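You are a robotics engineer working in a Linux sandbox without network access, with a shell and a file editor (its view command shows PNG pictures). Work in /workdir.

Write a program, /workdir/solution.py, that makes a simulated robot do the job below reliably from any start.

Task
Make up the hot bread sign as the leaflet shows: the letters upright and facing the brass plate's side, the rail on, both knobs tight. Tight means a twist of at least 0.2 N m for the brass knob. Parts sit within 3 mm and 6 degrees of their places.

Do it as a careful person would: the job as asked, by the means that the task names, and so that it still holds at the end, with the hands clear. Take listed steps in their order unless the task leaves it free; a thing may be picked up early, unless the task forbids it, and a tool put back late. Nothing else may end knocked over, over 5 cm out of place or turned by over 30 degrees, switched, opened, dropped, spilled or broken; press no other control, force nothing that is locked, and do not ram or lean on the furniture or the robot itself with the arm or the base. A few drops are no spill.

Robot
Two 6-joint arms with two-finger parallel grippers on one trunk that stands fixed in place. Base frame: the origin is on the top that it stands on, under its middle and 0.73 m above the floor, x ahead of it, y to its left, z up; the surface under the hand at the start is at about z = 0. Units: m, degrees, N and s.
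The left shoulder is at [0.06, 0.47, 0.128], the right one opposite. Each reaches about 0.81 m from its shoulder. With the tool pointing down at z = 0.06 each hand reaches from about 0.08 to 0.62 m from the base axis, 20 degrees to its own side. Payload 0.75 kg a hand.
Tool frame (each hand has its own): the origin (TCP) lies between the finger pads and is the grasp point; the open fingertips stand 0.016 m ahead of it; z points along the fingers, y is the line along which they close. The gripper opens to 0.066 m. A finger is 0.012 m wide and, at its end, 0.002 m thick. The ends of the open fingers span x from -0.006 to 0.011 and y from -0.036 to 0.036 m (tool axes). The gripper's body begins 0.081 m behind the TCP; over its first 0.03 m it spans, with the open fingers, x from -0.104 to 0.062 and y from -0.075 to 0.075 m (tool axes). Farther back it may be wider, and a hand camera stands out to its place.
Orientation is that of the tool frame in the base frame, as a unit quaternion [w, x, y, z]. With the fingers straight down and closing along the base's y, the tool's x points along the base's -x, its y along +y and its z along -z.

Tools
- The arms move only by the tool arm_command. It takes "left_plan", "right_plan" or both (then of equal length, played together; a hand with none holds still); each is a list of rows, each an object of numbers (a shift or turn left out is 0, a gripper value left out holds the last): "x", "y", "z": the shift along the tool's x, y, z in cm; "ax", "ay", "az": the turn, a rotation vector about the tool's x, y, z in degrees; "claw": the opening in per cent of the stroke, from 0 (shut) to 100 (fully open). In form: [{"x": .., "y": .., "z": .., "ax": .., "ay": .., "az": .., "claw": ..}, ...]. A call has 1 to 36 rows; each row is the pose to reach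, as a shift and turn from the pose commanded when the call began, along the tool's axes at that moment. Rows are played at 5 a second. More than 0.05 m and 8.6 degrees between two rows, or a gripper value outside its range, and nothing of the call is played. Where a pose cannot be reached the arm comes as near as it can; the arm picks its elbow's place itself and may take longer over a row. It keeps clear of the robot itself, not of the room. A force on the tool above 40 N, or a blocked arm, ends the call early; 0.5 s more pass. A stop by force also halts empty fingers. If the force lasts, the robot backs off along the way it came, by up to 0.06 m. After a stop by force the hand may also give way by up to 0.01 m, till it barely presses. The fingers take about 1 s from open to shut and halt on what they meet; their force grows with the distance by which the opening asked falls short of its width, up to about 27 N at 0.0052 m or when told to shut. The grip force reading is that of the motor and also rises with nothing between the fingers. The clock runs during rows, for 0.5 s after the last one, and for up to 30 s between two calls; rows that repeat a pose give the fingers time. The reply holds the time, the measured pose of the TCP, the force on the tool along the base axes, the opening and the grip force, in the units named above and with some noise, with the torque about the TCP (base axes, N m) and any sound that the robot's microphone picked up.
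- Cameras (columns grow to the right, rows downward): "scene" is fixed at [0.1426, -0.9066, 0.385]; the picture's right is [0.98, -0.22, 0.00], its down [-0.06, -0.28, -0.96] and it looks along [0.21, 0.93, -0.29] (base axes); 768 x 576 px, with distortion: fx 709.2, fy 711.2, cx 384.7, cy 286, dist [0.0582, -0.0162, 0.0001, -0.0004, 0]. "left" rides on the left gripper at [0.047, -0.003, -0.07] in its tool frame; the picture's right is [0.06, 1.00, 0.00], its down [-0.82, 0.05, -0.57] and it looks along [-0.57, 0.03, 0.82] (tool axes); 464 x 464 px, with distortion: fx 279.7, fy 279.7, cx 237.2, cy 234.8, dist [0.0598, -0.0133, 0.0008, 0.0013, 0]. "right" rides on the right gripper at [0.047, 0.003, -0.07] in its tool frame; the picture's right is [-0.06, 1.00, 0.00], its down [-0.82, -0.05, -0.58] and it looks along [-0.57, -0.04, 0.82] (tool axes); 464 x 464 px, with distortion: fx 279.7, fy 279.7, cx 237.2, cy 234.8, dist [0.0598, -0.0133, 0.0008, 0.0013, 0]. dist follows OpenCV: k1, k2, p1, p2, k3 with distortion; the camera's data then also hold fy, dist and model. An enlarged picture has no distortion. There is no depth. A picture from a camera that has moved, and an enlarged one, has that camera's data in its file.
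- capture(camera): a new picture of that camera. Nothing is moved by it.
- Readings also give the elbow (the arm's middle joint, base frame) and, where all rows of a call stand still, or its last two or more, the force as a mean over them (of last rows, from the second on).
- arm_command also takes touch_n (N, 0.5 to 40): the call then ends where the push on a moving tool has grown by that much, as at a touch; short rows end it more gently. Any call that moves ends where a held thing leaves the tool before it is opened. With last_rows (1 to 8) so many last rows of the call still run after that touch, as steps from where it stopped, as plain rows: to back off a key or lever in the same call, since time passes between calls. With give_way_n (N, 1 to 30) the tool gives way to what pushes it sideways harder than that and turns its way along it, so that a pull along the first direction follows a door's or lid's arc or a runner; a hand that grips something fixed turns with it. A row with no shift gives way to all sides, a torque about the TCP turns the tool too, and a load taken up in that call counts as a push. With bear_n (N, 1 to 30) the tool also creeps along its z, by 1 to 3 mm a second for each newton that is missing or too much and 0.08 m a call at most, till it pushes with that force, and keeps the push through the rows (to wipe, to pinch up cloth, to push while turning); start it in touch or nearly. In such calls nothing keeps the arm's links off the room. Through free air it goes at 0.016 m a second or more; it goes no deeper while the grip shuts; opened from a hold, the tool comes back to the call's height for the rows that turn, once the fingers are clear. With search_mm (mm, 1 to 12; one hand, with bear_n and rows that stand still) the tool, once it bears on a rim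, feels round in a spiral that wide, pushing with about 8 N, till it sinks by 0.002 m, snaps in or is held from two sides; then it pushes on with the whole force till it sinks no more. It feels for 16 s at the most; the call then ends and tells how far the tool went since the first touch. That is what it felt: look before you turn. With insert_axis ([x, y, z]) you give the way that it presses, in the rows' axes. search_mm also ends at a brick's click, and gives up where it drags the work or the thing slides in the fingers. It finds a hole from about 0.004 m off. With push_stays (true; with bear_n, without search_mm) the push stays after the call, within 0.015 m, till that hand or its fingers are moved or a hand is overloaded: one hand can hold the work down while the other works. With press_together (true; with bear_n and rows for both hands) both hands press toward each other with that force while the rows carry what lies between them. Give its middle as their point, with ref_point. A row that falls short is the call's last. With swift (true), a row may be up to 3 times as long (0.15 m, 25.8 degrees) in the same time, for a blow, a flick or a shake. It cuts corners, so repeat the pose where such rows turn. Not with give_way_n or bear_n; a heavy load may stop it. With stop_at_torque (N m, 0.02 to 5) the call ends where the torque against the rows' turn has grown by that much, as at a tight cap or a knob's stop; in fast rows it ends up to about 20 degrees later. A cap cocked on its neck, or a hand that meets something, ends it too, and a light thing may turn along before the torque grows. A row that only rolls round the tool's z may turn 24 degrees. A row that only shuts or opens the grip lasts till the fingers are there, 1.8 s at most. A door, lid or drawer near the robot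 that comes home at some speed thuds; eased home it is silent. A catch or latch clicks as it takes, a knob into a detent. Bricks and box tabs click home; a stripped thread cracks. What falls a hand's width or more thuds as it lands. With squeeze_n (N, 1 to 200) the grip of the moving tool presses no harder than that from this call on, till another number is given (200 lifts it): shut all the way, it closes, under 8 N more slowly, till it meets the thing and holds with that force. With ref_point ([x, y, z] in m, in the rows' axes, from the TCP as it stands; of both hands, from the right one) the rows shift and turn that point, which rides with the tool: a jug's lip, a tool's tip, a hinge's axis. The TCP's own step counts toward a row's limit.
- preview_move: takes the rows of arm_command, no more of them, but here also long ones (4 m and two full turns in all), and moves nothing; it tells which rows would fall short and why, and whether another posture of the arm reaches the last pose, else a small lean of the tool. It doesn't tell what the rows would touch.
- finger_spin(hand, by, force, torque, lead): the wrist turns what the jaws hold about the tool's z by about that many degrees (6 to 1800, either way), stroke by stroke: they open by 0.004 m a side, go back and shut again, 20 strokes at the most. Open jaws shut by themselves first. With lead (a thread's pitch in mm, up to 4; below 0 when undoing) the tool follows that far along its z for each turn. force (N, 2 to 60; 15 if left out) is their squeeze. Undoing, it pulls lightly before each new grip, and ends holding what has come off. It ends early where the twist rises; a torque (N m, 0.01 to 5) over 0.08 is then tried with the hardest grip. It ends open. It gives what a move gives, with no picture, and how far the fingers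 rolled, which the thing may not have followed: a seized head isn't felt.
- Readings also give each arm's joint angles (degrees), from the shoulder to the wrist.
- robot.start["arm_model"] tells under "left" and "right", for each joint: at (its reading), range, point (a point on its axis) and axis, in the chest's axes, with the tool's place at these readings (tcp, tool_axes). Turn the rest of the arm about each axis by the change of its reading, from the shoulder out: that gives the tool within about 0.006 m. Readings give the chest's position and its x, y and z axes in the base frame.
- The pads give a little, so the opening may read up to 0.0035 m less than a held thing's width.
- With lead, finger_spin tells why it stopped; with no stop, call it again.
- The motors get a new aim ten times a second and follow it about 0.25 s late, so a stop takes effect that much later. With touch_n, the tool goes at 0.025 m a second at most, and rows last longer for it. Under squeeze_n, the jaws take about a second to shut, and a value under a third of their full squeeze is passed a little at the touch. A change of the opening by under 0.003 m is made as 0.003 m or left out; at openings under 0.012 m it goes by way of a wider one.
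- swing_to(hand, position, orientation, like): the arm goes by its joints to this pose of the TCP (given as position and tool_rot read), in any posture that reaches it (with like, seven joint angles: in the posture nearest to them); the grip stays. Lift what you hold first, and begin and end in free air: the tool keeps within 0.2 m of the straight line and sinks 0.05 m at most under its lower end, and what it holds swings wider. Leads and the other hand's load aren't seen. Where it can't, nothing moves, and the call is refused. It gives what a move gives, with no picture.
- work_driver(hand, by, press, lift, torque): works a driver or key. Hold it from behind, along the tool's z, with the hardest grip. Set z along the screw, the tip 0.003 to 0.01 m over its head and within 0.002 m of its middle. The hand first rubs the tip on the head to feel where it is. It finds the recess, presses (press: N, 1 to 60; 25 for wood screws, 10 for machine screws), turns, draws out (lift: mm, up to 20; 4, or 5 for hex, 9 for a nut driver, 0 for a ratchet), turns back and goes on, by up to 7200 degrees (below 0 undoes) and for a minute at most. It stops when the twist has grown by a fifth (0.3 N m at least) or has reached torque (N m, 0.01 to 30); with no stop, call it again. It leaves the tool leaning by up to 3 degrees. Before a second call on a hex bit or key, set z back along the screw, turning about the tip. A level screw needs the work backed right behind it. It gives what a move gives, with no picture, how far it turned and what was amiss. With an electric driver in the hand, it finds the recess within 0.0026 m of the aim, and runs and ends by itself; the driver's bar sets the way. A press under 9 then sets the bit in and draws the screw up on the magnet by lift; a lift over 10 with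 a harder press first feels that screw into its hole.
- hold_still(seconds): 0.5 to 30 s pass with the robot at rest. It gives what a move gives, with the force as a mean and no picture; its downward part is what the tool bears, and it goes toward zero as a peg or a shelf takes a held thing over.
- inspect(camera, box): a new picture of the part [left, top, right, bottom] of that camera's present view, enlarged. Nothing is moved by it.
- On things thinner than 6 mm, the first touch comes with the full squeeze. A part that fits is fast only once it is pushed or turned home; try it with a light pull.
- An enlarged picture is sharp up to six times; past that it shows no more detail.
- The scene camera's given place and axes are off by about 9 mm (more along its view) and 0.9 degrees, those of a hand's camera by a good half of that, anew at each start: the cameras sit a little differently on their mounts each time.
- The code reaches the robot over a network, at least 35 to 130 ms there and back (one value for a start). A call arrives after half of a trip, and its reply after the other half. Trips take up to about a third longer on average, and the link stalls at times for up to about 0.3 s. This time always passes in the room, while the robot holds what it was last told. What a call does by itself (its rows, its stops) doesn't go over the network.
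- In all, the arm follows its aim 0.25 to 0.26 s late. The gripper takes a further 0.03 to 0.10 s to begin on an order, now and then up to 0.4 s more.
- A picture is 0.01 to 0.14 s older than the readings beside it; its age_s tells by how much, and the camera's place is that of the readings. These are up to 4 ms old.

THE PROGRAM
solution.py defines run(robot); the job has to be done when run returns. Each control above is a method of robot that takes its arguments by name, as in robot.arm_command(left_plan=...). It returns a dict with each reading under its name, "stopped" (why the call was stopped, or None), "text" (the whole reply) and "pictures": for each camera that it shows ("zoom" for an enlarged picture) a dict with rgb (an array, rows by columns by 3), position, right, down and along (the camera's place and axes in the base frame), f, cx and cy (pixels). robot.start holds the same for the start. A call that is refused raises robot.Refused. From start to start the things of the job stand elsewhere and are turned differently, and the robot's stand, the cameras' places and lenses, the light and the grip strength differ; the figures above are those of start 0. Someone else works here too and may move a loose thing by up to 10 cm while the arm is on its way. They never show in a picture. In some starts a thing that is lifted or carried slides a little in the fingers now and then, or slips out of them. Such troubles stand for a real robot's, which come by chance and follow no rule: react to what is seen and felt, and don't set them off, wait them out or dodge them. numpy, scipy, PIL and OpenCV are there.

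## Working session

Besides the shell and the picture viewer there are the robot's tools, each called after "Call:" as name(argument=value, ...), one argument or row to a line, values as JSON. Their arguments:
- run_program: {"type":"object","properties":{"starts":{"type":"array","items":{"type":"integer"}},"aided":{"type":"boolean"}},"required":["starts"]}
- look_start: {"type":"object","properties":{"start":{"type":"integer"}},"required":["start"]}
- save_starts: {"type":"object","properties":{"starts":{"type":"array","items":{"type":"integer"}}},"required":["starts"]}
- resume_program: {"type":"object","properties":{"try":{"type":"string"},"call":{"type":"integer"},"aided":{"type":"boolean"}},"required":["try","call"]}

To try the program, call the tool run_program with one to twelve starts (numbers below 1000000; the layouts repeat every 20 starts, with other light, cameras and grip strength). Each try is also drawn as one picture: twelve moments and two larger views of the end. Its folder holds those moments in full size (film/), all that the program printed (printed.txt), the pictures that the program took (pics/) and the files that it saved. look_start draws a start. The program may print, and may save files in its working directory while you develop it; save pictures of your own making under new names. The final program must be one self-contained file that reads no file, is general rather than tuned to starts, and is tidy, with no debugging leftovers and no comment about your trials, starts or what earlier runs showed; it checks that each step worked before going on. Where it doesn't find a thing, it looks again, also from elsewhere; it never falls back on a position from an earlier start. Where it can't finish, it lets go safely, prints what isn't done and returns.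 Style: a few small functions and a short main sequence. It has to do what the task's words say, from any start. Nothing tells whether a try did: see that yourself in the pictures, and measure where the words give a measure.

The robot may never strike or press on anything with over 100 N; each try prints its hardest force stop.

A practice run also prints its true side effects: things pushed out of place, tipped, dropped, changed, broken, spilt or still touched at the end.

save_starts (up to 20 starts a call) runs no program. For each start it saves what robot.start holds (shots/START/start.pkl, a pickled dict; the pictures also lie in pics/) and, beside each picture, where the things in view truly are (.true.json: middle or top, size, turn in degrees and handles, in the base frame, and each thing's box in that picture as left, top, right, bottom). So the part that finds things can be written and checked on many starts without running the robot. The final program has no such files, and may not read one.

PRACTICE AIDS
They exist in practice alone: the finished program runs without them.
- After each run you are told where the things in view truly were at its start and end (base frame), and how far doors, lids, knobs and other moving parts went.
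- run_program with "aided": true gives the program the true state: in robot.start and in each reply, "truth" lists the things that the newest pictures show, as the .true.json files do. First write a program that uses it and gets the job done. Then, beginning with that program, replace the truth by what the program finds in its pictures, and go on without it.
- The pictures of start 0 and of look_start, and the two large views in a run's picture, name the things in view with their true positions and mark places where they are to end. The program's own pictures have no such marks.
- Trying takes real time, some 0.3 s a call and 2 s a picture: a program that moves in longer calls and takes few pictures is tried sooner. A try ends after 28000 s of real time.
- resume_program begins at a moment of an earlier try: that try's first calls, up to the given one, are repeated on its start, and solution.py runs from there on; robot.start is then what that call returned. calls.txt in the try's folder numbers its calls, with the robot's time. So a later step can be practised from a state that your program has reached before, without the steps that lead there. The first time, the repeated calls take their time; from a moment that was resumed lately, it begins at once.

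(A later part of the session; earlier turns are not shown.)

```bash
cd /workdir && cat src/p3_arm.py
```

```text
# ---------------------------------------------------------------- arms

STROKE = 0.066
STIFFNESS = np.array([43, 265, 227, 78, 37, 10.4])
PLAY = spread(1, 0.25)


class Arm:
    """One arm: where its tool truly is, and which aims take it to a wanted pose."""

    def __init__(self, side, belief):
        self.side, self.belief = side, belief
        self.offset, self.flex = Unknown(np.zeros(6)), Unknown(np.zeros(6))
        self.stand, self.play, self.mount, self.grip = (Unknown(np.eye(4)) for _ in range(4))
        belief.loosen(self.stand, carried(pose(shoulder(side)), spread(2, 0.3)))
        belief.loosen(self.offset, np.diag(rad([1.3, 1.0, 1.3, 2.5, 2.5, 3.5]) ** 2))
        belief.loosen(self.flex, np.diag(rad([0.01, 0.08, 0.2, 0.5, 0.5, 0.01]) ** 2))
        belief.loosen(self.play, PLAY)
        belief.loosen(self.mount, spread((3.5, 3.5, 7), 0.4))
        self.q = self.width = self.torque = self.aim = self.goal = self.lens = self.load = None
        self.knows_fingers = False
        self.drive, self.trim, self.push = np.zeros(6), np.zeros((2, 6)), np.zeros(3)

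    def pose(self, q=None):
        q = self.q if q is None else q
        bent = q + self.offset.value + self.flex.value * gravity(q)
        return self.stand.value @ forward(self.side, bent) @ self.play.value

    def tip(self):
        """The pose of the part that the hand holds or is about to take; without one, that of the tool."""
        return self.pose() @ self.grip.value

    def joints(self, T):
        """The readings at which the tip truly has this pose."""
        tool = inv(self.stand.value) @ T @ inv(self.play.value @ self.grip.value)
        q = inverse(self.side, tool, STRETCH) - self.offset.value
        return q - self.flex.value * gravity(q)

    def read(self, reply):
        w, x, y, z = reply[self.side + "_tool_rot"]
        q = inverse(self.side, pose(reply[self.side + "_position"], Rotation.from_quat([x, y, z, w]).as_matrix()))
        if self.q is not None:
            self.belief.fade(self.play, np.exp(-norm(q - self.q)), PLAY)
        self.q, self.width = q, reply[self.side + "_width"]
        self.torque = -forward(self.side, q)[:3, 2] @ reply[self.side + "_wrist_torque"]

    def lead(self, q):
        """How far the aim has to lie beyond q to make up for sag and for friction."""
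        load = gravity(q)
        sag = rad([0, 0.17, 0.45, 0, 0, 0]) + rad([0, 0.195, 0, 0.5, 0.8, 0]) * load
        friction = rad([0.13, 0.58, 0.4, 0.14, 0.18, 0.22]) + rad([0, 0.1, 0, 0, 0, 0]) * np.abs(load)
        return friction * self.drive - sag + (self.trim * np.clip([self.drive, -self.drive], 0, 1)).sum(0)

    def aims(self, path, push=(0, 0, 0)):
        """Poses to command so that the joints follow this path while the fingertips come to push so hard (N)."""
        tips = [apply(forward(self.side, self.q + d), (0, 0, 0.04)) for d in np.eye(7, 6) * 1e-5]
        give = (np.array(tips[:6]) - tips[6]) / 1e-5 / STIFFNESS[:, None]
        self.drive, self.goal, out = np.zeros(6), self.q, []
        for q, force in zip(path, np.linspace(self.push, push, len(path) + 1)[1:]):
            self.drive, self.goal, self.push = (self.drive + (q - self.goal) / rad(0.08)).clip(-1, 1), q, force
            out.append(forward(self.side, q + self.lead(q) + give @ force))
        return out

    def learn(self):
        """Corrects the lead by what the last move through free air fell short."""
        short = (self.goal - self.q).clip(-0.01, 0.01)
        self.trim += 0.5 * short * np.array([self.drive > 0.9, self.drive < -0.9])

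    def way(self, T):
        """How far the tool has to go to bring the tip to T, with turns counted in."""
        D = inv(self.pose()) @ T @ inv(self.grip.value)
        return max(norm(D[:3, 3]), 0.2 * norm(rotvec(D)))

    def miss(self, T):
        """How many mm the part is off the pose T just beyond the fingertips, along the axes of T."""
        point = apply(inv(self.grip.value), (0, 0, 0.03))
        return (apply(inv(T) @ self.tip(), point) - point) / MM


def as_row(D):
    return dict(zip(("x", "y", "z", "ax", "ay", "az"), map(float, [*D[:3, 3] * 100, *deg(rotvec(D))])))


def row_length(D):
    """A move as a multiple of the longest row allowed."""
    only_rolls = np.allclose(D[:3, 2:], np.eye(4)[:3, 2:], atol=1e-9)
    return max(norm(D[:3, 3]) / 0.049, norm(rotvec(D)) / rad(23 if only_rolls else 8.4))


def subdivided(steps):
    """Puts rows in between so that no hand's row is too long; each step holds one pose for each hand."""
    out = []
    for before, after in zip(steps, steps[1:]):
        count = int(max(row_length(inv(A) @ B) for A, B in zip(before, after))) + 1
        out += [[between(A, B, (k + 1) / count) for A, B in zip(before, after)] for k in range(count)]
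    return out


class Rig:
    """Both arms and the calls that move them."""

    def __init__(self, robot, belief):
        self.robot = robot
        self.arms = [Arm(side, belief) for side in SIDE]
        self.call(lambda: robot.start)
        self.anchor()

    def call(self, control, **arguments):
        try:
            reply = control(**arguments)
        except self.robot.Refused as refusal:
            raise Trouble(f"a call was refused: {refusal}") from None
        for arm in self.arms:
            arm.read(reply)
        return reply

    def anchor(self):
        """Commands the present poses outright, since rows count from the commanded pose."""
        for arm in self.arms:
            arm.aim = arm.aims([arm.q])[0]
            x, y, z, w = Rotation.from_matrix(arm.aim[:3, :3]).as_quat().tolist()
            a, s = deg(arm.q).tolist(), -SIDE[arm.side]
            with suppress(Trouble):
                self.call(self.robot.swing_to, hand=arm.side, position=arm.aim[:3, 3].tolist(),
                          orientation=[w, x, y, z], like=[s * a[0], a[1], 0, a[2] + 90, s * a[3], a[4], s * a[5]])

    def follow(self, paths, opening=None, push=None, **options):
        """Plays one joint path for each arm given. With push, even a nil one, the hands may be in touch."""
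        count = max(map(len, paths.values()))
        aims = [[arm.aim] + arm.aims(path + path[-1:] * (count - len(path)), (0, 0, 0) if push is None else push)
                for arm, path in paths.items()]
        rows = subdivided(list(zip(*aims)))
        claw = {} if opening is None else {"claw": float(100 * opening / STROKE)}
        for k in range(0, len(rows), 36):
            for i, arm in enumerate(paths):
                options[arm.side + "_plan"] = [as_row(inv(arm.aim) @ row[i]) | claw for row in rows[k:k + 36]]
                arm.aim = rows[k:k + 36][-1][i]
            stopped = self.call(self.robot.arm_command, **options)["stopped"]
            if stopped:
                break
        if stopped or any(np.abs(arm.goal - arm.q).max() > rad(6) for arm in paths):
            self.anchor()
            raise Trouble(f"the arm fell short: {stopped}")
        for arm in paths if push is None else ():
            arm.learn()

    def glide(self, goals, step, **options):
        count = int(max(arm.way(T) for arm, T in goals.items()) / (step * MM)) + 1
        self.follow({arm: [arm.joints(between(arm.tip(), T, (k + 1) / count)) for k in range(count)]
                     for arm, T in goals.items()}, **options)

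    def move(self, arms, T, step=20, **options):
        """Takes the tip of each arm straight to T, in rows of so many mm."""
        self.glide(dict.fromkeys(arms, T), step, **options)

    def lift(self, arms, by, step=20, **options):
        self.glide({arm: by @ arm.tip() for arm in arms}, step, **options)

    def back(self, arms, mm, T=None, **options):
        """Draws each hand back along its fingers, from where it is or from where its tip would be at T."""
        self.glide({arm: pose(-mm * MM * arm.pose()[:3, 2]) @ (arm.tip() if T is None else T) for arm in arms},
                   15, **options)

    def sweep(self, arm, T, **options):
        """Takes the tip to T by turning every joint about evenly, without a dip on the way."""
        end = arm.joints(T)
        count = int(norm((end - arm.q) * (1.5, 1.3, 1, 1, 1, 1)) / rad(7)) + 2
        path = np.array([forward(arm.side, q) for q in np.linspace(arm.q, end, count)])
        path[:, 2, 3] = np.linspace(path[0, 2, 3], path[-1, 2, 3], count)
        self.follow({arm: [inverse(arm.side, P) for P in path[1:]]}, **options)

    def clears_body(self, arm, T):
        """Asks whether the tool may come down to T, with a little to spare, without meeting the robot itself."""
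        T = between(pose(T[:3, 3]), pose(shoulder(arm.side)), 0.03) @ pose(r=T[:3, :3]) @ arm.grip.value
        path = [*np.linspace(arm.q, arm.joints(shift(z=150) @ T), 5), arm.joints(shift(z=-5) @ T)]
        rows = [as_row(inv(arm.aim) @ forward(arm.side, q)) for q in path]
        return "robot's body" not in self.robot.preview_move(**{arm.side + "_plan": rows})["text"]

    def settle(self, arms, T, within, tries=5):
        """Moves until each tip is within so many mm of T."""
        for _ in range(tries):
            off = [arm for arm in arms if norm(arm.miss(T) / within) > 1 or arm.way(T) > 0.005]
            if off:
                self.move(off, T, step=8)

    def stay(self, arms, push=(0, 0, 0), **options):
        self.follow({arm: [arm.q] * 4 for arm in arms}, push=push, **options)

    def roll(self, arm, degrees):
        """Rolls the wrist alone."""
        rows = [{"az": float(a)} for a in np.linspace(0, degrees, int(abs(degrees) / 23.5) + 2)[1:]]
        arm.aim = arm.aim @ turn(z=degrees)
        stopped = self.call(self.robot.arm_command, **{arm.side + "_plan": rows})["stopped"]
        if stopped:
            self.anchor()
            raise Trouble(f"the wrist was stopped: {stopped}")
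```

```bash
cd /workdir && cat src/p4_world.py
```

```text
# ---------------------------------------------------------------- the things on the table

ANY_YAW = range(0, 360, 30)


def holds_of(grips):
    """One-handed holds. A hold gives, for each hand, the tool's pose in the part's frame."""
    return [{side: grip} for grip in grips for side in SIDE]


def rail_grips(xs, rolls=(0, 90, 180, 270), ends=(0, 180)):
    """Grips from these sides of the rail, straight or tilted, with the lowest corner of the fingertips at x."""
    return [turn(z=end) @ shift(z=8) @ turn(x=roll) @ downward(x, 0, -5.5, 0, tilt) @ shift(-9, 0, -16)
            for x, roll, end, tilt in product(xs, rolls, ends, (0, 30))]


class Thing:
    """Something on the table (no holder), in another thing or in a hand.

    It is sought as a patch (length, width and height above the table) of its tint (hue, the hue's spread,
    saturation). Its rests are the poses in which it may lie there, leaning by so many degrees. Its flips look the
    same but for a mark on one face; marked() rates a picture of that face, above 1 where the mark is there.
    """
    name, shape, lean, flips = "robot", FIXTURES, 0.05, ()
    least_share, oriented = 0.65, True

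    def __init__(self):
        self.holder, self.place, self.last_pose, self.failed_holds = None, Unknown(None), None, []

    def pose(self):
        return self.holder.pose() @ self.place.value if self.holder else self.place.value

    def centre(self):
        return apply(self.pose(), self.shape.middle)

    def root(self):
        return self.holder if isinstance(self.holder, Thing) else self

    def known(self):
        return self.root().place.value is not None

    def stances(self, place):
        return [place @ rest for rest in self.rests]

    def slack(self, mm, degrees):
        """The covariance of its pose where it lies on the table, shifted and turned by about so much."""
        return spread((mm, mm, 0.2 + rad(self.lean) * self.shape.size[0] / 4 / MM), (self.lean, self.lean, degrees))


class Base(Thing):
    name, shape, tint, patch = "base", BASE, (30, 12, 0.32), (424, 80, 22)
    rests = flips = [turn(), turn(z=180)]
    face, face_size, oriented = shift(0, -38, 14.5), (170, 26), False

    def stances(self, place):
        """Once its front is known, it may be pushed about but is not turned round."""
        return [T for T in super().stances(place) if not self.oriented or T[:3, 0] @ self.last_pose[:3, 0] > 0]

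    def marked(self, rgb):
        red, green, blue = np.log(rgb + 6).T
        yellow = 2 * green - red - blue
        return (np.median(yellow[70:-70, 14:-14]) - np.median(yellow[np.r_[:20, -20:0], 14:-14])) / 0.15


class Rack(Thing):
    name, shape, tint, patch = "letter rack", RACK, (54, 8, 0.39), (150, 122, 22)
    rests, least_share = RACK.lying(*(turn(z=yaw) for yaw in range(0, 360, 90))), 0.76


class Rest(Thing):
    name, shape, tint, patch = "rail rest", REST, (54, 8, 0.39), (260, 72, 6)
    rests = REST.lying(turn())


class Leaflet(Thing):
    name, shape, tint, patch = "leaflet", LEAFLET, (42, 20, 0.17), (290, 40, 141)
    rests, lean, least_share = [turn(z=yaw) @ shift(-50, -80) for yaw in (0, 180)], 1, 0.52


class Part(Thing):
    """A thing that goes into one of its seats in the base.

    From its hover above the seat's mouth it is aimed to within its aim; it is in once it has sunk by its depth,
    less its leeway (all in mm).
    """
    lift, hover, aim = shift(z=60), 25, 0.6
    seats, handovers, dragging_holds = [], [], []


class Tile(Part):
    name, shape, tint, patch = "tile", TILE, (72, 22, 0.09), (58, 32, 8)
    rests, lean, least_share = TILE.lying(turn()), 2, 0.6
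    # Off the middle, a fingertip cannot wedge between the strokes of the raised letter.
    seating_holds = holds_of(downward(0, 0, 50.5, yaw, tilt) @ shift(x) for yaw in (0, 180)
                             for tilt, x in ((0, 1.3), (12, -5), (22, -3)))
    holds = seating_holds + holds_of(downward(0, 0, z, yaw + flip, tilt) @ shift(-3) for flip in (0, 180)
                                     for z, yaw, tilt in ((48, 0, -22), (58, 90, 0)))
    hover, aim, depth, leeway = 55, 0.45, BASE_TOP - SLOT_FLOOR, 5
    face, face_size, letter = shift(0, -4, 32), (32, 44), None


class Rail(Part):
    name, shape, tint, patch = "rail", RAIL, (34, 12, 0.36), (416, 28, 20)
    rests = RAIL.lying(turn(), turn(x=90)) + [shift(z=REST_TOP)]
    seating_holds = [{side: turn(z=yaw + 90 * SIDE[side]) @ downward(-x, 0, 18.5, 0) for side, x in zip(SIDE, xs)}
                     for yaw in (90, 270) for xs in product((152, 176, 194), repeat=2)]
    holds = seating_holds + holds_of(rail_grips([-4], [0]))
    dragging_holds = holds_of(rail_grips([-190, -140, 140, 190]))
    handovers = [(grip, turn(z=end) @ downward(18, 0, 18.5, yaw)) for end, yaw in product((0, 180), repeat=2)
                 for grip in rail_grips([-24], (90, 180, 270), [end])]
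    lift, depth, leeway = shift(-40, 0, 120), POST_TIP - POST_SHOULDER, 2.5
    seats = [shift(z=POST_SHOULDER + 0.5) @ turn(z=yaw) for yaw in (0, 180)]
    flips, face, face_size, oriented = [turn(), shift(z=16) @ turn(x=180)], turn(x=90), (100, 30), False

    def marked(self, rgb):
        profile = np.log(rgb + 6).mean((1, 2))
        return np.abs(profile[4:] + profile[:-4] - 2 * profile[2:-2])[13:-13].max() / 0.25


class Knob(Part):
    name, shape, tint, patch = "knob", KNOB, (74, 7, 0.6), (24, 24, 14)
    rests = KNOB.lying(turn())
    seating_holds = holds_of(downward(0, 0, 18, yaw) @ shift(x=-3) for yaw in ANY_YAW)
    turning_holds = holds_of(downward(0, 0, 19.5, yaw) for yaw in ANY_YAW)
    holds = seating_holds + holds_of(downward(0, 0, 14, yaw, tilt) @ shift(z=-7) for yaw in ANY_YAW for tilt in (25, -25))
    depth, leeway = 5.5, 2


PUSHED, SLIPPED = spread((8, 8, 0), (0, 0, 3)), spread((3, 0.7, 5), (2, 9, 2))


class World:
    """What is known about the things, and the looking that keeps it true."""

    def __init__(self, robot):
        self.belief = Belief()
        self.rig = Rig(robot, self.belief)
        self.base, self.rail, self.rest, self.leaflet = Base(), Rail(), Rest(), Leaflet()
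        self.racks, self.knobs, self.tiles = [Rack(), Rack()], [Knob(), Knob()], [Tile() for _ in range(12)]
        self.things = [Thing(), self.base, self.rail, self.rest, self.leaflet, *self.racks, *self.knobs, *self.tiles]
        self.put(self.things[0], None, np.eye(4))
        for tile, (rack, seat) in zip(self.tiles, product(self.racks, RACK_SEATS)):
            self.put(tile, rack, shift(*seat))

    def poses(self, but=None):
        return {thing: thing.pose() for thing in self.things if thing.known() and thing is not but}

    def put(self, thing, holder, place, cov=None):
        """Notes a thing's place; without cov it counts as exact."""
        self.belief.fix(thing.place)
        thing.holder, thing.place = holder, Unknown(place)
        if cov is not None:
            self.doubt(thing, cov)

    def lose(self, thing):
        thing.last_pose = thing.pose()
        thing.oriented &= thing is not self.rail
        self.put(thing, None, None)

    def doubt(self, thing, cov):
        """Allows for a move along the holder's axes; in a hand, turns are about the grasp point."""
        place = thing.place.value
        frame = inv(place) if isinstance(thing.holder, Arm) else pose(thing.shape.middle, place[:3, :3].T)
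        self.belief.loosen(thing.place, carried(frame, cov))

    def look(self, arm, box=None):
        """A new picture, or an enlarged part of one; its camera() gives the best guess of where it was taken."""
        if box:
            view = View(self.rig.robot.inspect(camera=arm.side, box=box)["pictures"]["zoom"])
        else:
            view = View(self.rig.robot.capture(camera=arm.side)["pictures"][arm.side])
        if arm.lens is None:
            arm.lens = inv(forward(arm.side, arm.q)) @ view.reading
        q = arm.q = inverse(arm.side, view.reading @ inv(arm.lens))
        view.arm, view.camera = arm, lambda: arm.pose(q) @ arm.lens @ arm.mount.value
        if not arm.knows_fingers:
            fit, accept = self.measure(view, lambda: inv(arm.lens @ arm.mount.value), lambda T: finger_edges(arm.width))
            if fit.share > 0.7:
                accept()
                arm.knows_fingers = True
        if arm.load:
            arm.load.holder, arm.load.place = arm, arm.grip
        for hand in self.rig.arms:
            palm = [] if hand is arm else [np.multiply(corners, MM) for corners in PALM_PARTS]
            for corners in [finger_corners(hand.width, s) for s in (-1, 1)] + palm:
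                view.blank(view.clear, inv(view.camera()) @ hand.pose(), corners)
        return view

    def outline(self, thing, T):
        """The edge samples that a camera sees of a thing and of what sits snugly in it, in the thing's frame."""
        eye, out = inv(T)[:3, 3], []
        frames = {other: inv(thing.pose()) @ P for other, P in self.poses().items()}
        for part in [thing] + [tile for tile in self.tiles if tile.holder is thing]:
            E = part.shape.edges.copy()
            E[:, :15] = (E[:, :15].reshape(-1, 3) @ frames[part][:3, :3].T).reshape(-1, 15)
            E[:, POINT] += frames[part][:3, 3]
            a, b = (((eye - E[:, POINT]) * E[:, face]).sum(1) > 0 for face in (FACE_A, FACE_B))
            out.append(E[a != b])
        E = np.vstack(out)
        for other, frame in frames.items():
            E = E[~other.shape.hides(apply(inv(frame), E[:, POINT]), apply(inv(frame), eye))]
        return E

    def measure(self, view, model, outline, scatter=None):
        """Fits the pose that model() foretells. Gives the fit and a function that takes it into the belief."""
        J, prior = self.belief.slope(model), model()
        cov = J @ self.belief.cov @ J.T + 1e-12 * np.eye(6)
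        scatter = cov if scatter is None else carried(prior, scatter)
        fit = view.search(outline, prior, cov, scatter)
        return fit, lambda: self.belief.correct(model, J, twist(fit.x) @ prior, fit.information)

    def fit(self, view, thing, scatter=None):
        return self.measure(view, lambda: inv(view.camera()) @ thing.pose(), lambda T: self.outline(thing, T), scatter)

    def sees(self, view, thing):
        """Fits a thing in a fresh picture. Where it fits clearly better some way off, it has moved."""
        least = thing.least_share - 0.15
        fit, accept = self.fit(view, thing)
        if fit.count and fit.share < 0.85:
            undo = self.belief.checkpoint()
            self.doubt(thing.root(), SLIPPED if isinstance(thing.holder, Arm) else PUSHED)
            wide, accept_wide = self.fit(view, thing)
            if merit(wide) > max(merit(fit), least) + 0.08 and evidence(wide) > evidence(fit) + 5:
                fit, accept = wide, accept_wide
            else:
                undo()
        if merit(fit) >= least:
            accept()
        return merit(fit) >= least
```

```bash
cd /workdir && cat src/p5_plan.py src/p6_find.py
```

```text
# ---------------------------------------------------------------- planning

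LIMITS = rad([(-115, -85, -88, -150, -95, -165), (115, 66, 80, 150, 120, 165)])
CARRY_HEIGHT = 0.195


def excess(value, easy, most):
    """A cost that is nil up to the easy value, one at the most that will do and endless beyond."""
    part = np.maximum((value - easy) / (most - easy), 0)
    return np.where(part > 1, np.inf, part**2)


def span(part, grip):
    """The part's width between the fingers."""
    return round(float(part.shape.size[np.abs(grip[:3, 1]).argmax()]), 3)


def opening_for(part, grip):
    return min(span(part, grip) + 0.018, 0.038)


def clearance(shape, T, obstacles):
    gaps = [0.05]
    for other, place in obstacles.items():
        D = inv(place) @ T
        if norm(apply(D, shape.middle) - other.shape.middle) < (norm(shape.size) + norm(other.shape.size)) / 2:
            gaps += [other.shape.gaps(apply(D, shape.points)).min(), shape.gaps(apply(inv(D), other.shape.points)).min()]
    return min(gaps)


def strain(side, T, obstacles, opening=STROKE, lift=np.eye(4)):
    """How awkward a tool pose is; endless where it is out of reach or too near something."""
    cost = excess(max(norm(wrist(side, T)), norm(wrist(side, lift @ T))), 0.51, 0.572)
    cost += excess(apply(T, PALM)[:, 2].min(), 0.03, 0.008) + 6 * (1 + T[2, 2])
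    if cost < np.inf:
        cost += excess(inverse(side, T), 0.6 * LIMITS, LIMITS).sum()
    if cost < np.inf:
        cost += excess(clearance(hand_shape(opening), T, obstacles), 0.02, 0.0015)
    return float(cost)


def effort(part, hold, T, obstacles):
    """The strain of holding a part at T."""
    return sum(strain(side, T @ grip, obstacles, opening_for(part, grip), part.lift) for side, grip in hold.items())


def picking_effort(world, part, hold, obstacles):
    """The effort of a hold where the part lies. Holds that have failed, or that leave the fingers little play, count more."""
    cost = effort(part, hold, part.pose(), obstacles) + sum(hold is failed for failed in part.failed_holds)
    cost += 3 * any(span(part, grip) > 0.03 for grip in hold.values())
    for arm in world.rig.arms:
        near = cost < np.inf and arm.side in hold and norm(part.centre() - shoulder(arm.side)) < 0.26
        if near and not world.rig.clears_body(arm, part.pose() @ hold[arm.side]):
            return np.inf
    return cost


def free_spots(part, obstacles):
    """Poses on the table between the arms where the part may be put down, each with a cost."""
    spots = []
    places = np.array(list(product(range(90, 440, 15), range(-150, 151, 15), [0]))) * MM
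    far = np.max([norm(places - shoulder(side), axis=1) for side in SIDE], axis=0)
    for yaw, rest in product(range(0, 360, 30), part.rests[:1]):
        T = turn(z=yaw) @ rest
        points = places[:, None] + apply(T, part.shape.points[::3])
        room = np.min([other.shape.gaps(apply(inv(P), points)).min(1) for other, P in obstacles.items()], axis=0)
        costs = excess(room, 0.04, 0.008) + 2 * far
        for _ in range(6):
            k = costs.argmin()
            spots.append((costs[k], pose(places[k]) @ T))
            costs[norm(places - places[k], axis=1) < 0.04] = np.inf
    return spots


def cheapest(options, extra):
    """Of options that begin with a cost, the best one once extra(option) is added to that; None if none will do."""
    best, least = None, np.inf
    for option in sorted(options, key=lambda option: option[0]):
        cost = option[0] + extra(option) if option[0] < least else np.inf
        if cost < least:
            best, least = (cost, *option[1:]), cost
    return best


def ways_to(part, holds, goals, obstacles):
    """For each hold that gets the part to one of the goals: the cost, the hold and the best goal."""
    found = [(hold, cheapest(goals, lambda goal: effort(part, hold, goal[1], obstacles))) for hold in holds]
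    return [(goal[0], hold, goal[1]) for hold, goal in found if goal]


def route(world, part):
    """How to hold the part and where to take it next: to one of its seats, or else to a stop on the way there."""
    obstacles = world.poses(but=part)
    ways = ways_to(part, part.seating_holds, [(0, world.base.pose() @ seat) for seat in part.seats], obstacles)
    for stops in range(3):
        way = cheapest(ways, lambda way: picking_effort(world, part, way[1], obstacles))
        if way:
            return way[1], way[2], stops
        onward = [(cost, T, cheapest(ways, lambda way: effort(part, way[1], T, obstacles)))
                  for cost, T in free_spots(part, obstacles) if cost < np.inf]
        ways = ways_to(part, part.holds, [(cost + way[0], T) for cost, T, way in onward if way], obstacles)
    return None


def meeting(world, part):
    """How one hand picks up a part that is not upright, how the other takes it over, and where."""
    obstacles, options = world.poses(but=part), []
    places = [shift(x, 0, 230) @ turn(z=yaw) @ turn(x=roll)
              for x, yaw, roll in product((250, 290), (0, 180), (-90, -45, 45, 90))]
    for (first, second), (giver, taker) in product(part.handovers, permutations(SIDE)):
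        cost = picking_effort(world, part, {giver: first}, obstacles)
        options += [(cost, {giver: first}, {taker: second}, T) for T in places]
    best = cheapest(options, lambda option: effort(part, option[1] | option[2], option[3], obstacles))
    return best and best[1:]


def slide(world, part):
    """How to hold a part that is hemmed in, and where to slide it along the table so that it can be lifted."""
    obstacles, start, goals = world.poses(but=part), part.pose(), []
    least = min(clearance(part.shape, start, obstacles), 0.008) - 0.002
    holds = part.holds + holds_of(first for first, _ in part.handovers)
    for along, across in product(range(-180, 181, 60), (-60, -15, 0, 15, 60)):
        T = pose(apply(turn(z=heading(start)), (along * MM, across * MM, 0))) @ start
        gaps = [clearance(part.shape, between(start, T, k / 6), obstacles) for k in range(1, 7)]
        if min(gaps) > least and part.centre()[2] < 0.02:
            goals.append((min(effort(part, hold, T, obstacles) for hold in holds) - 20 * np.mean(gaps), T))
    ways = ways_to(part, part.dragging_holds, goals, obstacles)
    best = cheapest(ways, lambda way: picking_effort(world, part, way[1], obstacles))
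    return best and best[1:]


# ---------------------------------------------------------------- getting about

def raised(arm, T):
    """The tip pose T, lifted as far as it takes to pass over everything and drawn in to stay within reach."""
    tool = T @ inv(arm.grip.value)
    tool[2, 3] = max(tool[2, 3], CARRY_HEIGHT)
    return forward(arm.side, inverse(arm.side, tool, 0.57)) @ arm.grip.value


def fly(rig, arm, T, **options):
    if arm.way(raised(arm, arm.tip())) > 0.02:
        rig.move([arm], raised(arm, arm.tip()), step=25)
    rig.sweep(arm, raised(arm, T), **options)


def park(rig, but=()):
    for arm in rig.arms:
        T = downward(260, 490 * SIDE[arm.side], 300, 0) @ arm.grip.value
        if arm not in but and arm.way(T) > 0.05:
            fly(rig, arm, T)


def gaze(world, point, yaws, arms=None, height=400, slants=range(6, 60, 10), off_axis=16, cost=lambda eye: 0):
    """Takes a picture of a point, looking toward one of the yaws at one of the slants; None if no hand can."""
    obstacles, options = {thing: T for thing, T in world.poses().items() if not isinstance(thing.holder, Arm)}, []
    for arm, yaw, slant in product(arms or world.rig.arms, yaws, slants):
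        eye = pose((*point[:2], height * MM)) @ turn(z=yaw) @ shift(x=(point[2] / MM - height) * np.tan(rad(slant)))
        T = eye @ downward(0, 0, 0, 0, slant - off_axis) @ shift(-47, 0, 70)
        options.append((cost(eye[:3, 3]) + arm.way(T @ arm.grip.value), arm, T))
    best = cheapest(options, lambda option: strain(option[1].side, option[2], obstacles))
    if best is None:
        return None
    _, arm, T = best
    park(world.rig, but=[arm])
    fly(world.rig, arm, T @ arm.grip.value, opening=None if arm.load else STROKE)
    return world.look(arm)


# ---------------------------------------------------------------- finding things

CELL = 4
TABLE = np.stack(np.meshgrid(np.arange(-100, 760, CELL), np.arange(-720, 720, CELL), 0, indexing="ij"), -1)[:, :, 0] * MM
LOOKOUTS = [(260, 60, 0), (260, 400, 0), (480, 380, 0), (480, 80, -15), (60, 230, -75), (330, 60, -90),
            (380, 520, -75), (450, 250, -75), (200, 330, 60), (150, 0, -30)]


def patch_filter(length, width, yaw):
    """Weights that reward a patch of this size and fine its colour round about."""
    reach = int(np.hypot(length, width) / 2 / CELL) + 6
    x, y = np.mgrid[-reach:reach + 1, -reach:reach + 1] * CELL
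    c, s = np.cos(rad(yaw)), np.sin(rad(yaw))
    outside = np.maximum(np.abs(c * x + s * y) - length / 2, np.abs(c * y - s * x) - width / 2)
    inner, ring = outside < 0, (outside > 6) & (outside < 18)
    return (inner / inner.sum() - 0.7 * ring / ring.sum()).astype(np.float32)


def sightings(world, view, thing):
    """The few places where a picture most clearly shows a patch of the thing's size and tint."""
    (length, width, height), (hue, hue_spread, saturation) = thing.patch, thing.tint
    hues, saturations = view.tints()
    likeness = np.exp(-0.5 * ((hues - hue) / hue_spread) ** 2 - 2 * np.log(saturations / saturation) ** 2)
    into_camera = inv(view.camera())
    for other, T in world.poses().items():
        if isinstance(other, (type(thing), Leaflet, Base)):
            view.blank(likeness, into_camera @ T, other.shape.points)
    pixels = view.project(into_camera @ shift(z=height), TABLE.reshape(-1, 3)).reshape(*TABLE.shape[:2], 2)
    top = cv2.remap((likeness - 0.15) * view.clear, pixels.astype(np.float32), None, cv2.INTER_LINEAR)
    yaws = np.linspace(0, 180, length // 7, endpoint=False)
    scores = np.array([cv2.filter2D(top, -1, patch_filter(length, width, yaw), borderType=cv2.BORDER_CONSTANT)
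                       for yaw in yaws])
    best, side = scores.max(0), length // CELL // 2 * 2 + 1
    peaks = np.argwhere((best > 0.2) & (best == cv2.dilate(best, np.ones((min(side, 21),) * 2))))
    return [pose(TABLE[i, j]) @ turn(z=yaws[scores[:, i, j].argmax()])
            for i, j in sorted(peaks, key=lambda peak: -best[tuple(peak)])[:3]]


def lay(world, thing, T, views):
    """Puts a thing near T and fits it in each of the pictures in turn."""
    world.put(thing, None, T, thing.slack(30, 10))
    fits, scatter = [], spread((5, 5, 0.01), (0.01, 0.01, 4))
    for view in views:
        fit, accept = world.fit(view, thing, None if fits else scatter)
        accept()
        fits.append(fit)
    return fits


def recognise(world, thing, place, views):
    """Tries each way in which the thing may lie at a place. It is kept there if two pictures bear it out."""
    undo, others, trials = world.belief.checkpoint(), world.poses(), []
    for T in thing.stances(place):
        fits = lay(world, thing, T, views)
        shares = [fit.share * (fit.count > 30) for fit in fits]
        whole = max(v.shows(v.project(inv(v.camera()) @ thing.pose(), thing.shape.points)).mean() for v in views) > 0.7
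        good = min(shares) > thing.least_share - 0.1 and (len(views) == 1 or whole and max(shares) > thing.least_share)
        trials.append((sum(map(evidence, fits)), good and clearance(thing.shape, thing.pose(), others) > -0.006, T))
        undo()
        world.put(thing, None, None)
    _, good, T = max(trials, key=lambda trial: trial[0])
    if good and len(views) > 1:
        lay(world, thing, T, views)
    return good


def apart(eye, views):
    return sum(excess(norm(eye - view.camera()[:3, 3]), 0.18, 0.12) for view in views)


def spot(world, view, thing):
    """Seeks a thing in a picture. It counts as found once a second one, best taken from broadside, agrees."""

    def cost(eye):
        return apart(eye, [view]) + 10 * thing.shape.size[0] * abs(apply(inv(place), eye)[0])

    for place in sightings(world, view, thing):
        if recognise(world, thing, place, [view]):
            second = gaze(world, apply(place, (0, 0, thing.patch[2] * MM)), ANY_YAW, cost=cost)
            if second and (recognise(world, thing, place, [view, second]) or any(
                    recognise(world, thing, other, [second, view]) for other in sightings(world, second, thing))):
                return


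def find(world, things):
    """Looks over the table from one lookout after another until all of the things are found."""
    lookouts = [(thing.last_pose[:3, 3] * (1, 1, 0), ANY_YAW, None) for thing in things
                if not thing.known() and thing.last_pose is not None]
    for batch, arm in product((LOOKOUTS[:4], LOOKOUTS[4:]), world.rig.arms):
        s = SIDE[arm.side]
        lookouts += [((x * MM, s * y * MM, 0), [s * yaw + d for d in (-20, 0, 20)], [arm]) for x, y, yaw in batch]
    for lookout in lookouts:
        missing = [thing for thing in things if not thing.known()]
        view = gaze(world, *lookout) if missing else None
        for thing in missing if view else ():
            spot(world, view, thing)


def calibrate(world, arm):
    """Looks at the base from three sides, which shows up the errors of the arm's readings."""
    s, seen = SIDE[arm.side], 0
    for offset, yaw, height in ((0.05, 0, 340), (0.1, -90, 280), (0.12, -165, 280)):
        view = gaze(world, world.base.centre() + (0, s * offset, 0), [s * yaw + d for d in (-15, 0, 15)], [arm], height)
        seen += bool(view and world.sees(view, world.base))
    if not seen:
        raise Trouble(f"the {arm.side} camera does not see the base")


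def close_up(world, thing, face, width):
    """An enlarged picture of a face, which looks toward its -y; None if it cannot be seen."""
    normal, middle = -face[:3, 1], apply(face, (0, -0.002, 0))

    def cost(eye):
        hidden = any(other.shape.hides(apply(inv(T), [middle]), apply(inv(T), eye)) for other, T in world.poses().items())
        return np.inf if hidden else 2 * excess(normal @ (eye - middle) / norm(eye - middle), 0.75, 0.35)

    yaws = [heading(face) + side + d for side in (90, 270) for d in (-40, -20, 0, 20, 40)]
    view = gaze(world, middle, yaws, height=280, slants=(30, 38, 46), off_axis=33, cost=cost)
    if view is None or not world.sees(view, thing):
        return None
    into_camera = inv(view.camera())
    half = 0.6 * width * MM * view.focal[0] / apply(into_camera, middle)[2]
    centre = view.project(into_camera, [middle])[0].clip(half, min(view.clear.shape) - half)
    return world.look(view.arm, [int(value) for value in (*centre - half, *centre + half)])


def squared_up(view, face, size):
    """A face as if seen from the front, at two pixels a mm."""
    z, x = np.mgrid[size[1]:-size[1]:-1, -size[0]:size[0]] * 0.5 * MM
    pixels = view.project(inv(view.camera()) @ face, np.c_[x.ravel(), np.zeros(x.size), z.ravel()])
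    return view.colours(pixels.reshape(*x.shape, 2))


def orient(world, thing):
    """Settles which way round a thing lies. Where no face in sight has the mark, a hidden one has."""
    ratings = []
    for flip in thing.flips:
        view = close_up(world, thing, thing.pose() @ flip @ thing.face, thing.face_size[0])
        ratings.append(thing.marked(squared_up(view, thing.pose() @ flip @ thing.face, thing.face_size)) if view else 1)
    if max(ratings) < 1:
        raise Trouble(f"cannot tell which way round the {thing.name} lies")
    world.put(thing, None, thing.pose() @ thing.flips[np.argmax(ratings)], thing.slack(1, 0.3))
    thing.oriented = True


def locate(world, things):
    """Finds those of the things whose places are not known, and which way round they lie."""
    find(world, things)
    for thing in things:
        if not thing.known():
            raise Trouble(f"the {thing.name} is nowhere to be seen")
        if not thing.oriented:
            orient(world, thing)


def letter_likeness(rgb, letter):
    """How well a picture of a tile's face agrees with a letter, up to 1."""
    ink = np.zeros((320, 224), np.uint8)
    cv2.polylines(ink, [np.reshape(line, (-1, 2)) * (8, -8) + (112, 188) for line in STROKES[letter]], False, 255, 34)
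    grey = cv2.GaussianBlur(rgb.mean(2), (0, 0), 0.8) + 1
    dark = 1 - grey / cv2.morphologyEx(grey, cv2.MORPH_CLOSE, np.ones((21, 21)))
    ink = cv2.resize(ink, None, fx=0.25, fy=0.25, interpolation=cv2.INTER_AREA)
    return cv2.matchTemplate(dark, ink.astype(np.float32), cv2.TM_CCOEFF_NORMED).max()


def read_letter(view, tile):
    rgb = squared_up(view, tile.pose() @ tile.face, tile.face_size)
    likeness, letter = max((letter_likeness(rgb, letter), letter) for letter in STROKES)
    return letter if likeness > 0.75 else None


def read_rack(world, rack):
    """Reads the tiles in a rack, from other sides too where one is unclear."""
    for aside in (0, 25, -25):
        unread = [tile for tile in world.tiles if tile.holder is rack and not tile.letter]
        view = close_up(world, rack, rack.pose() @ shift(z=52) @ turn(z=aside), 150) if unread else None
        for tile in unread if view else ():
            tile.letter = read_letter(view, tile)
```

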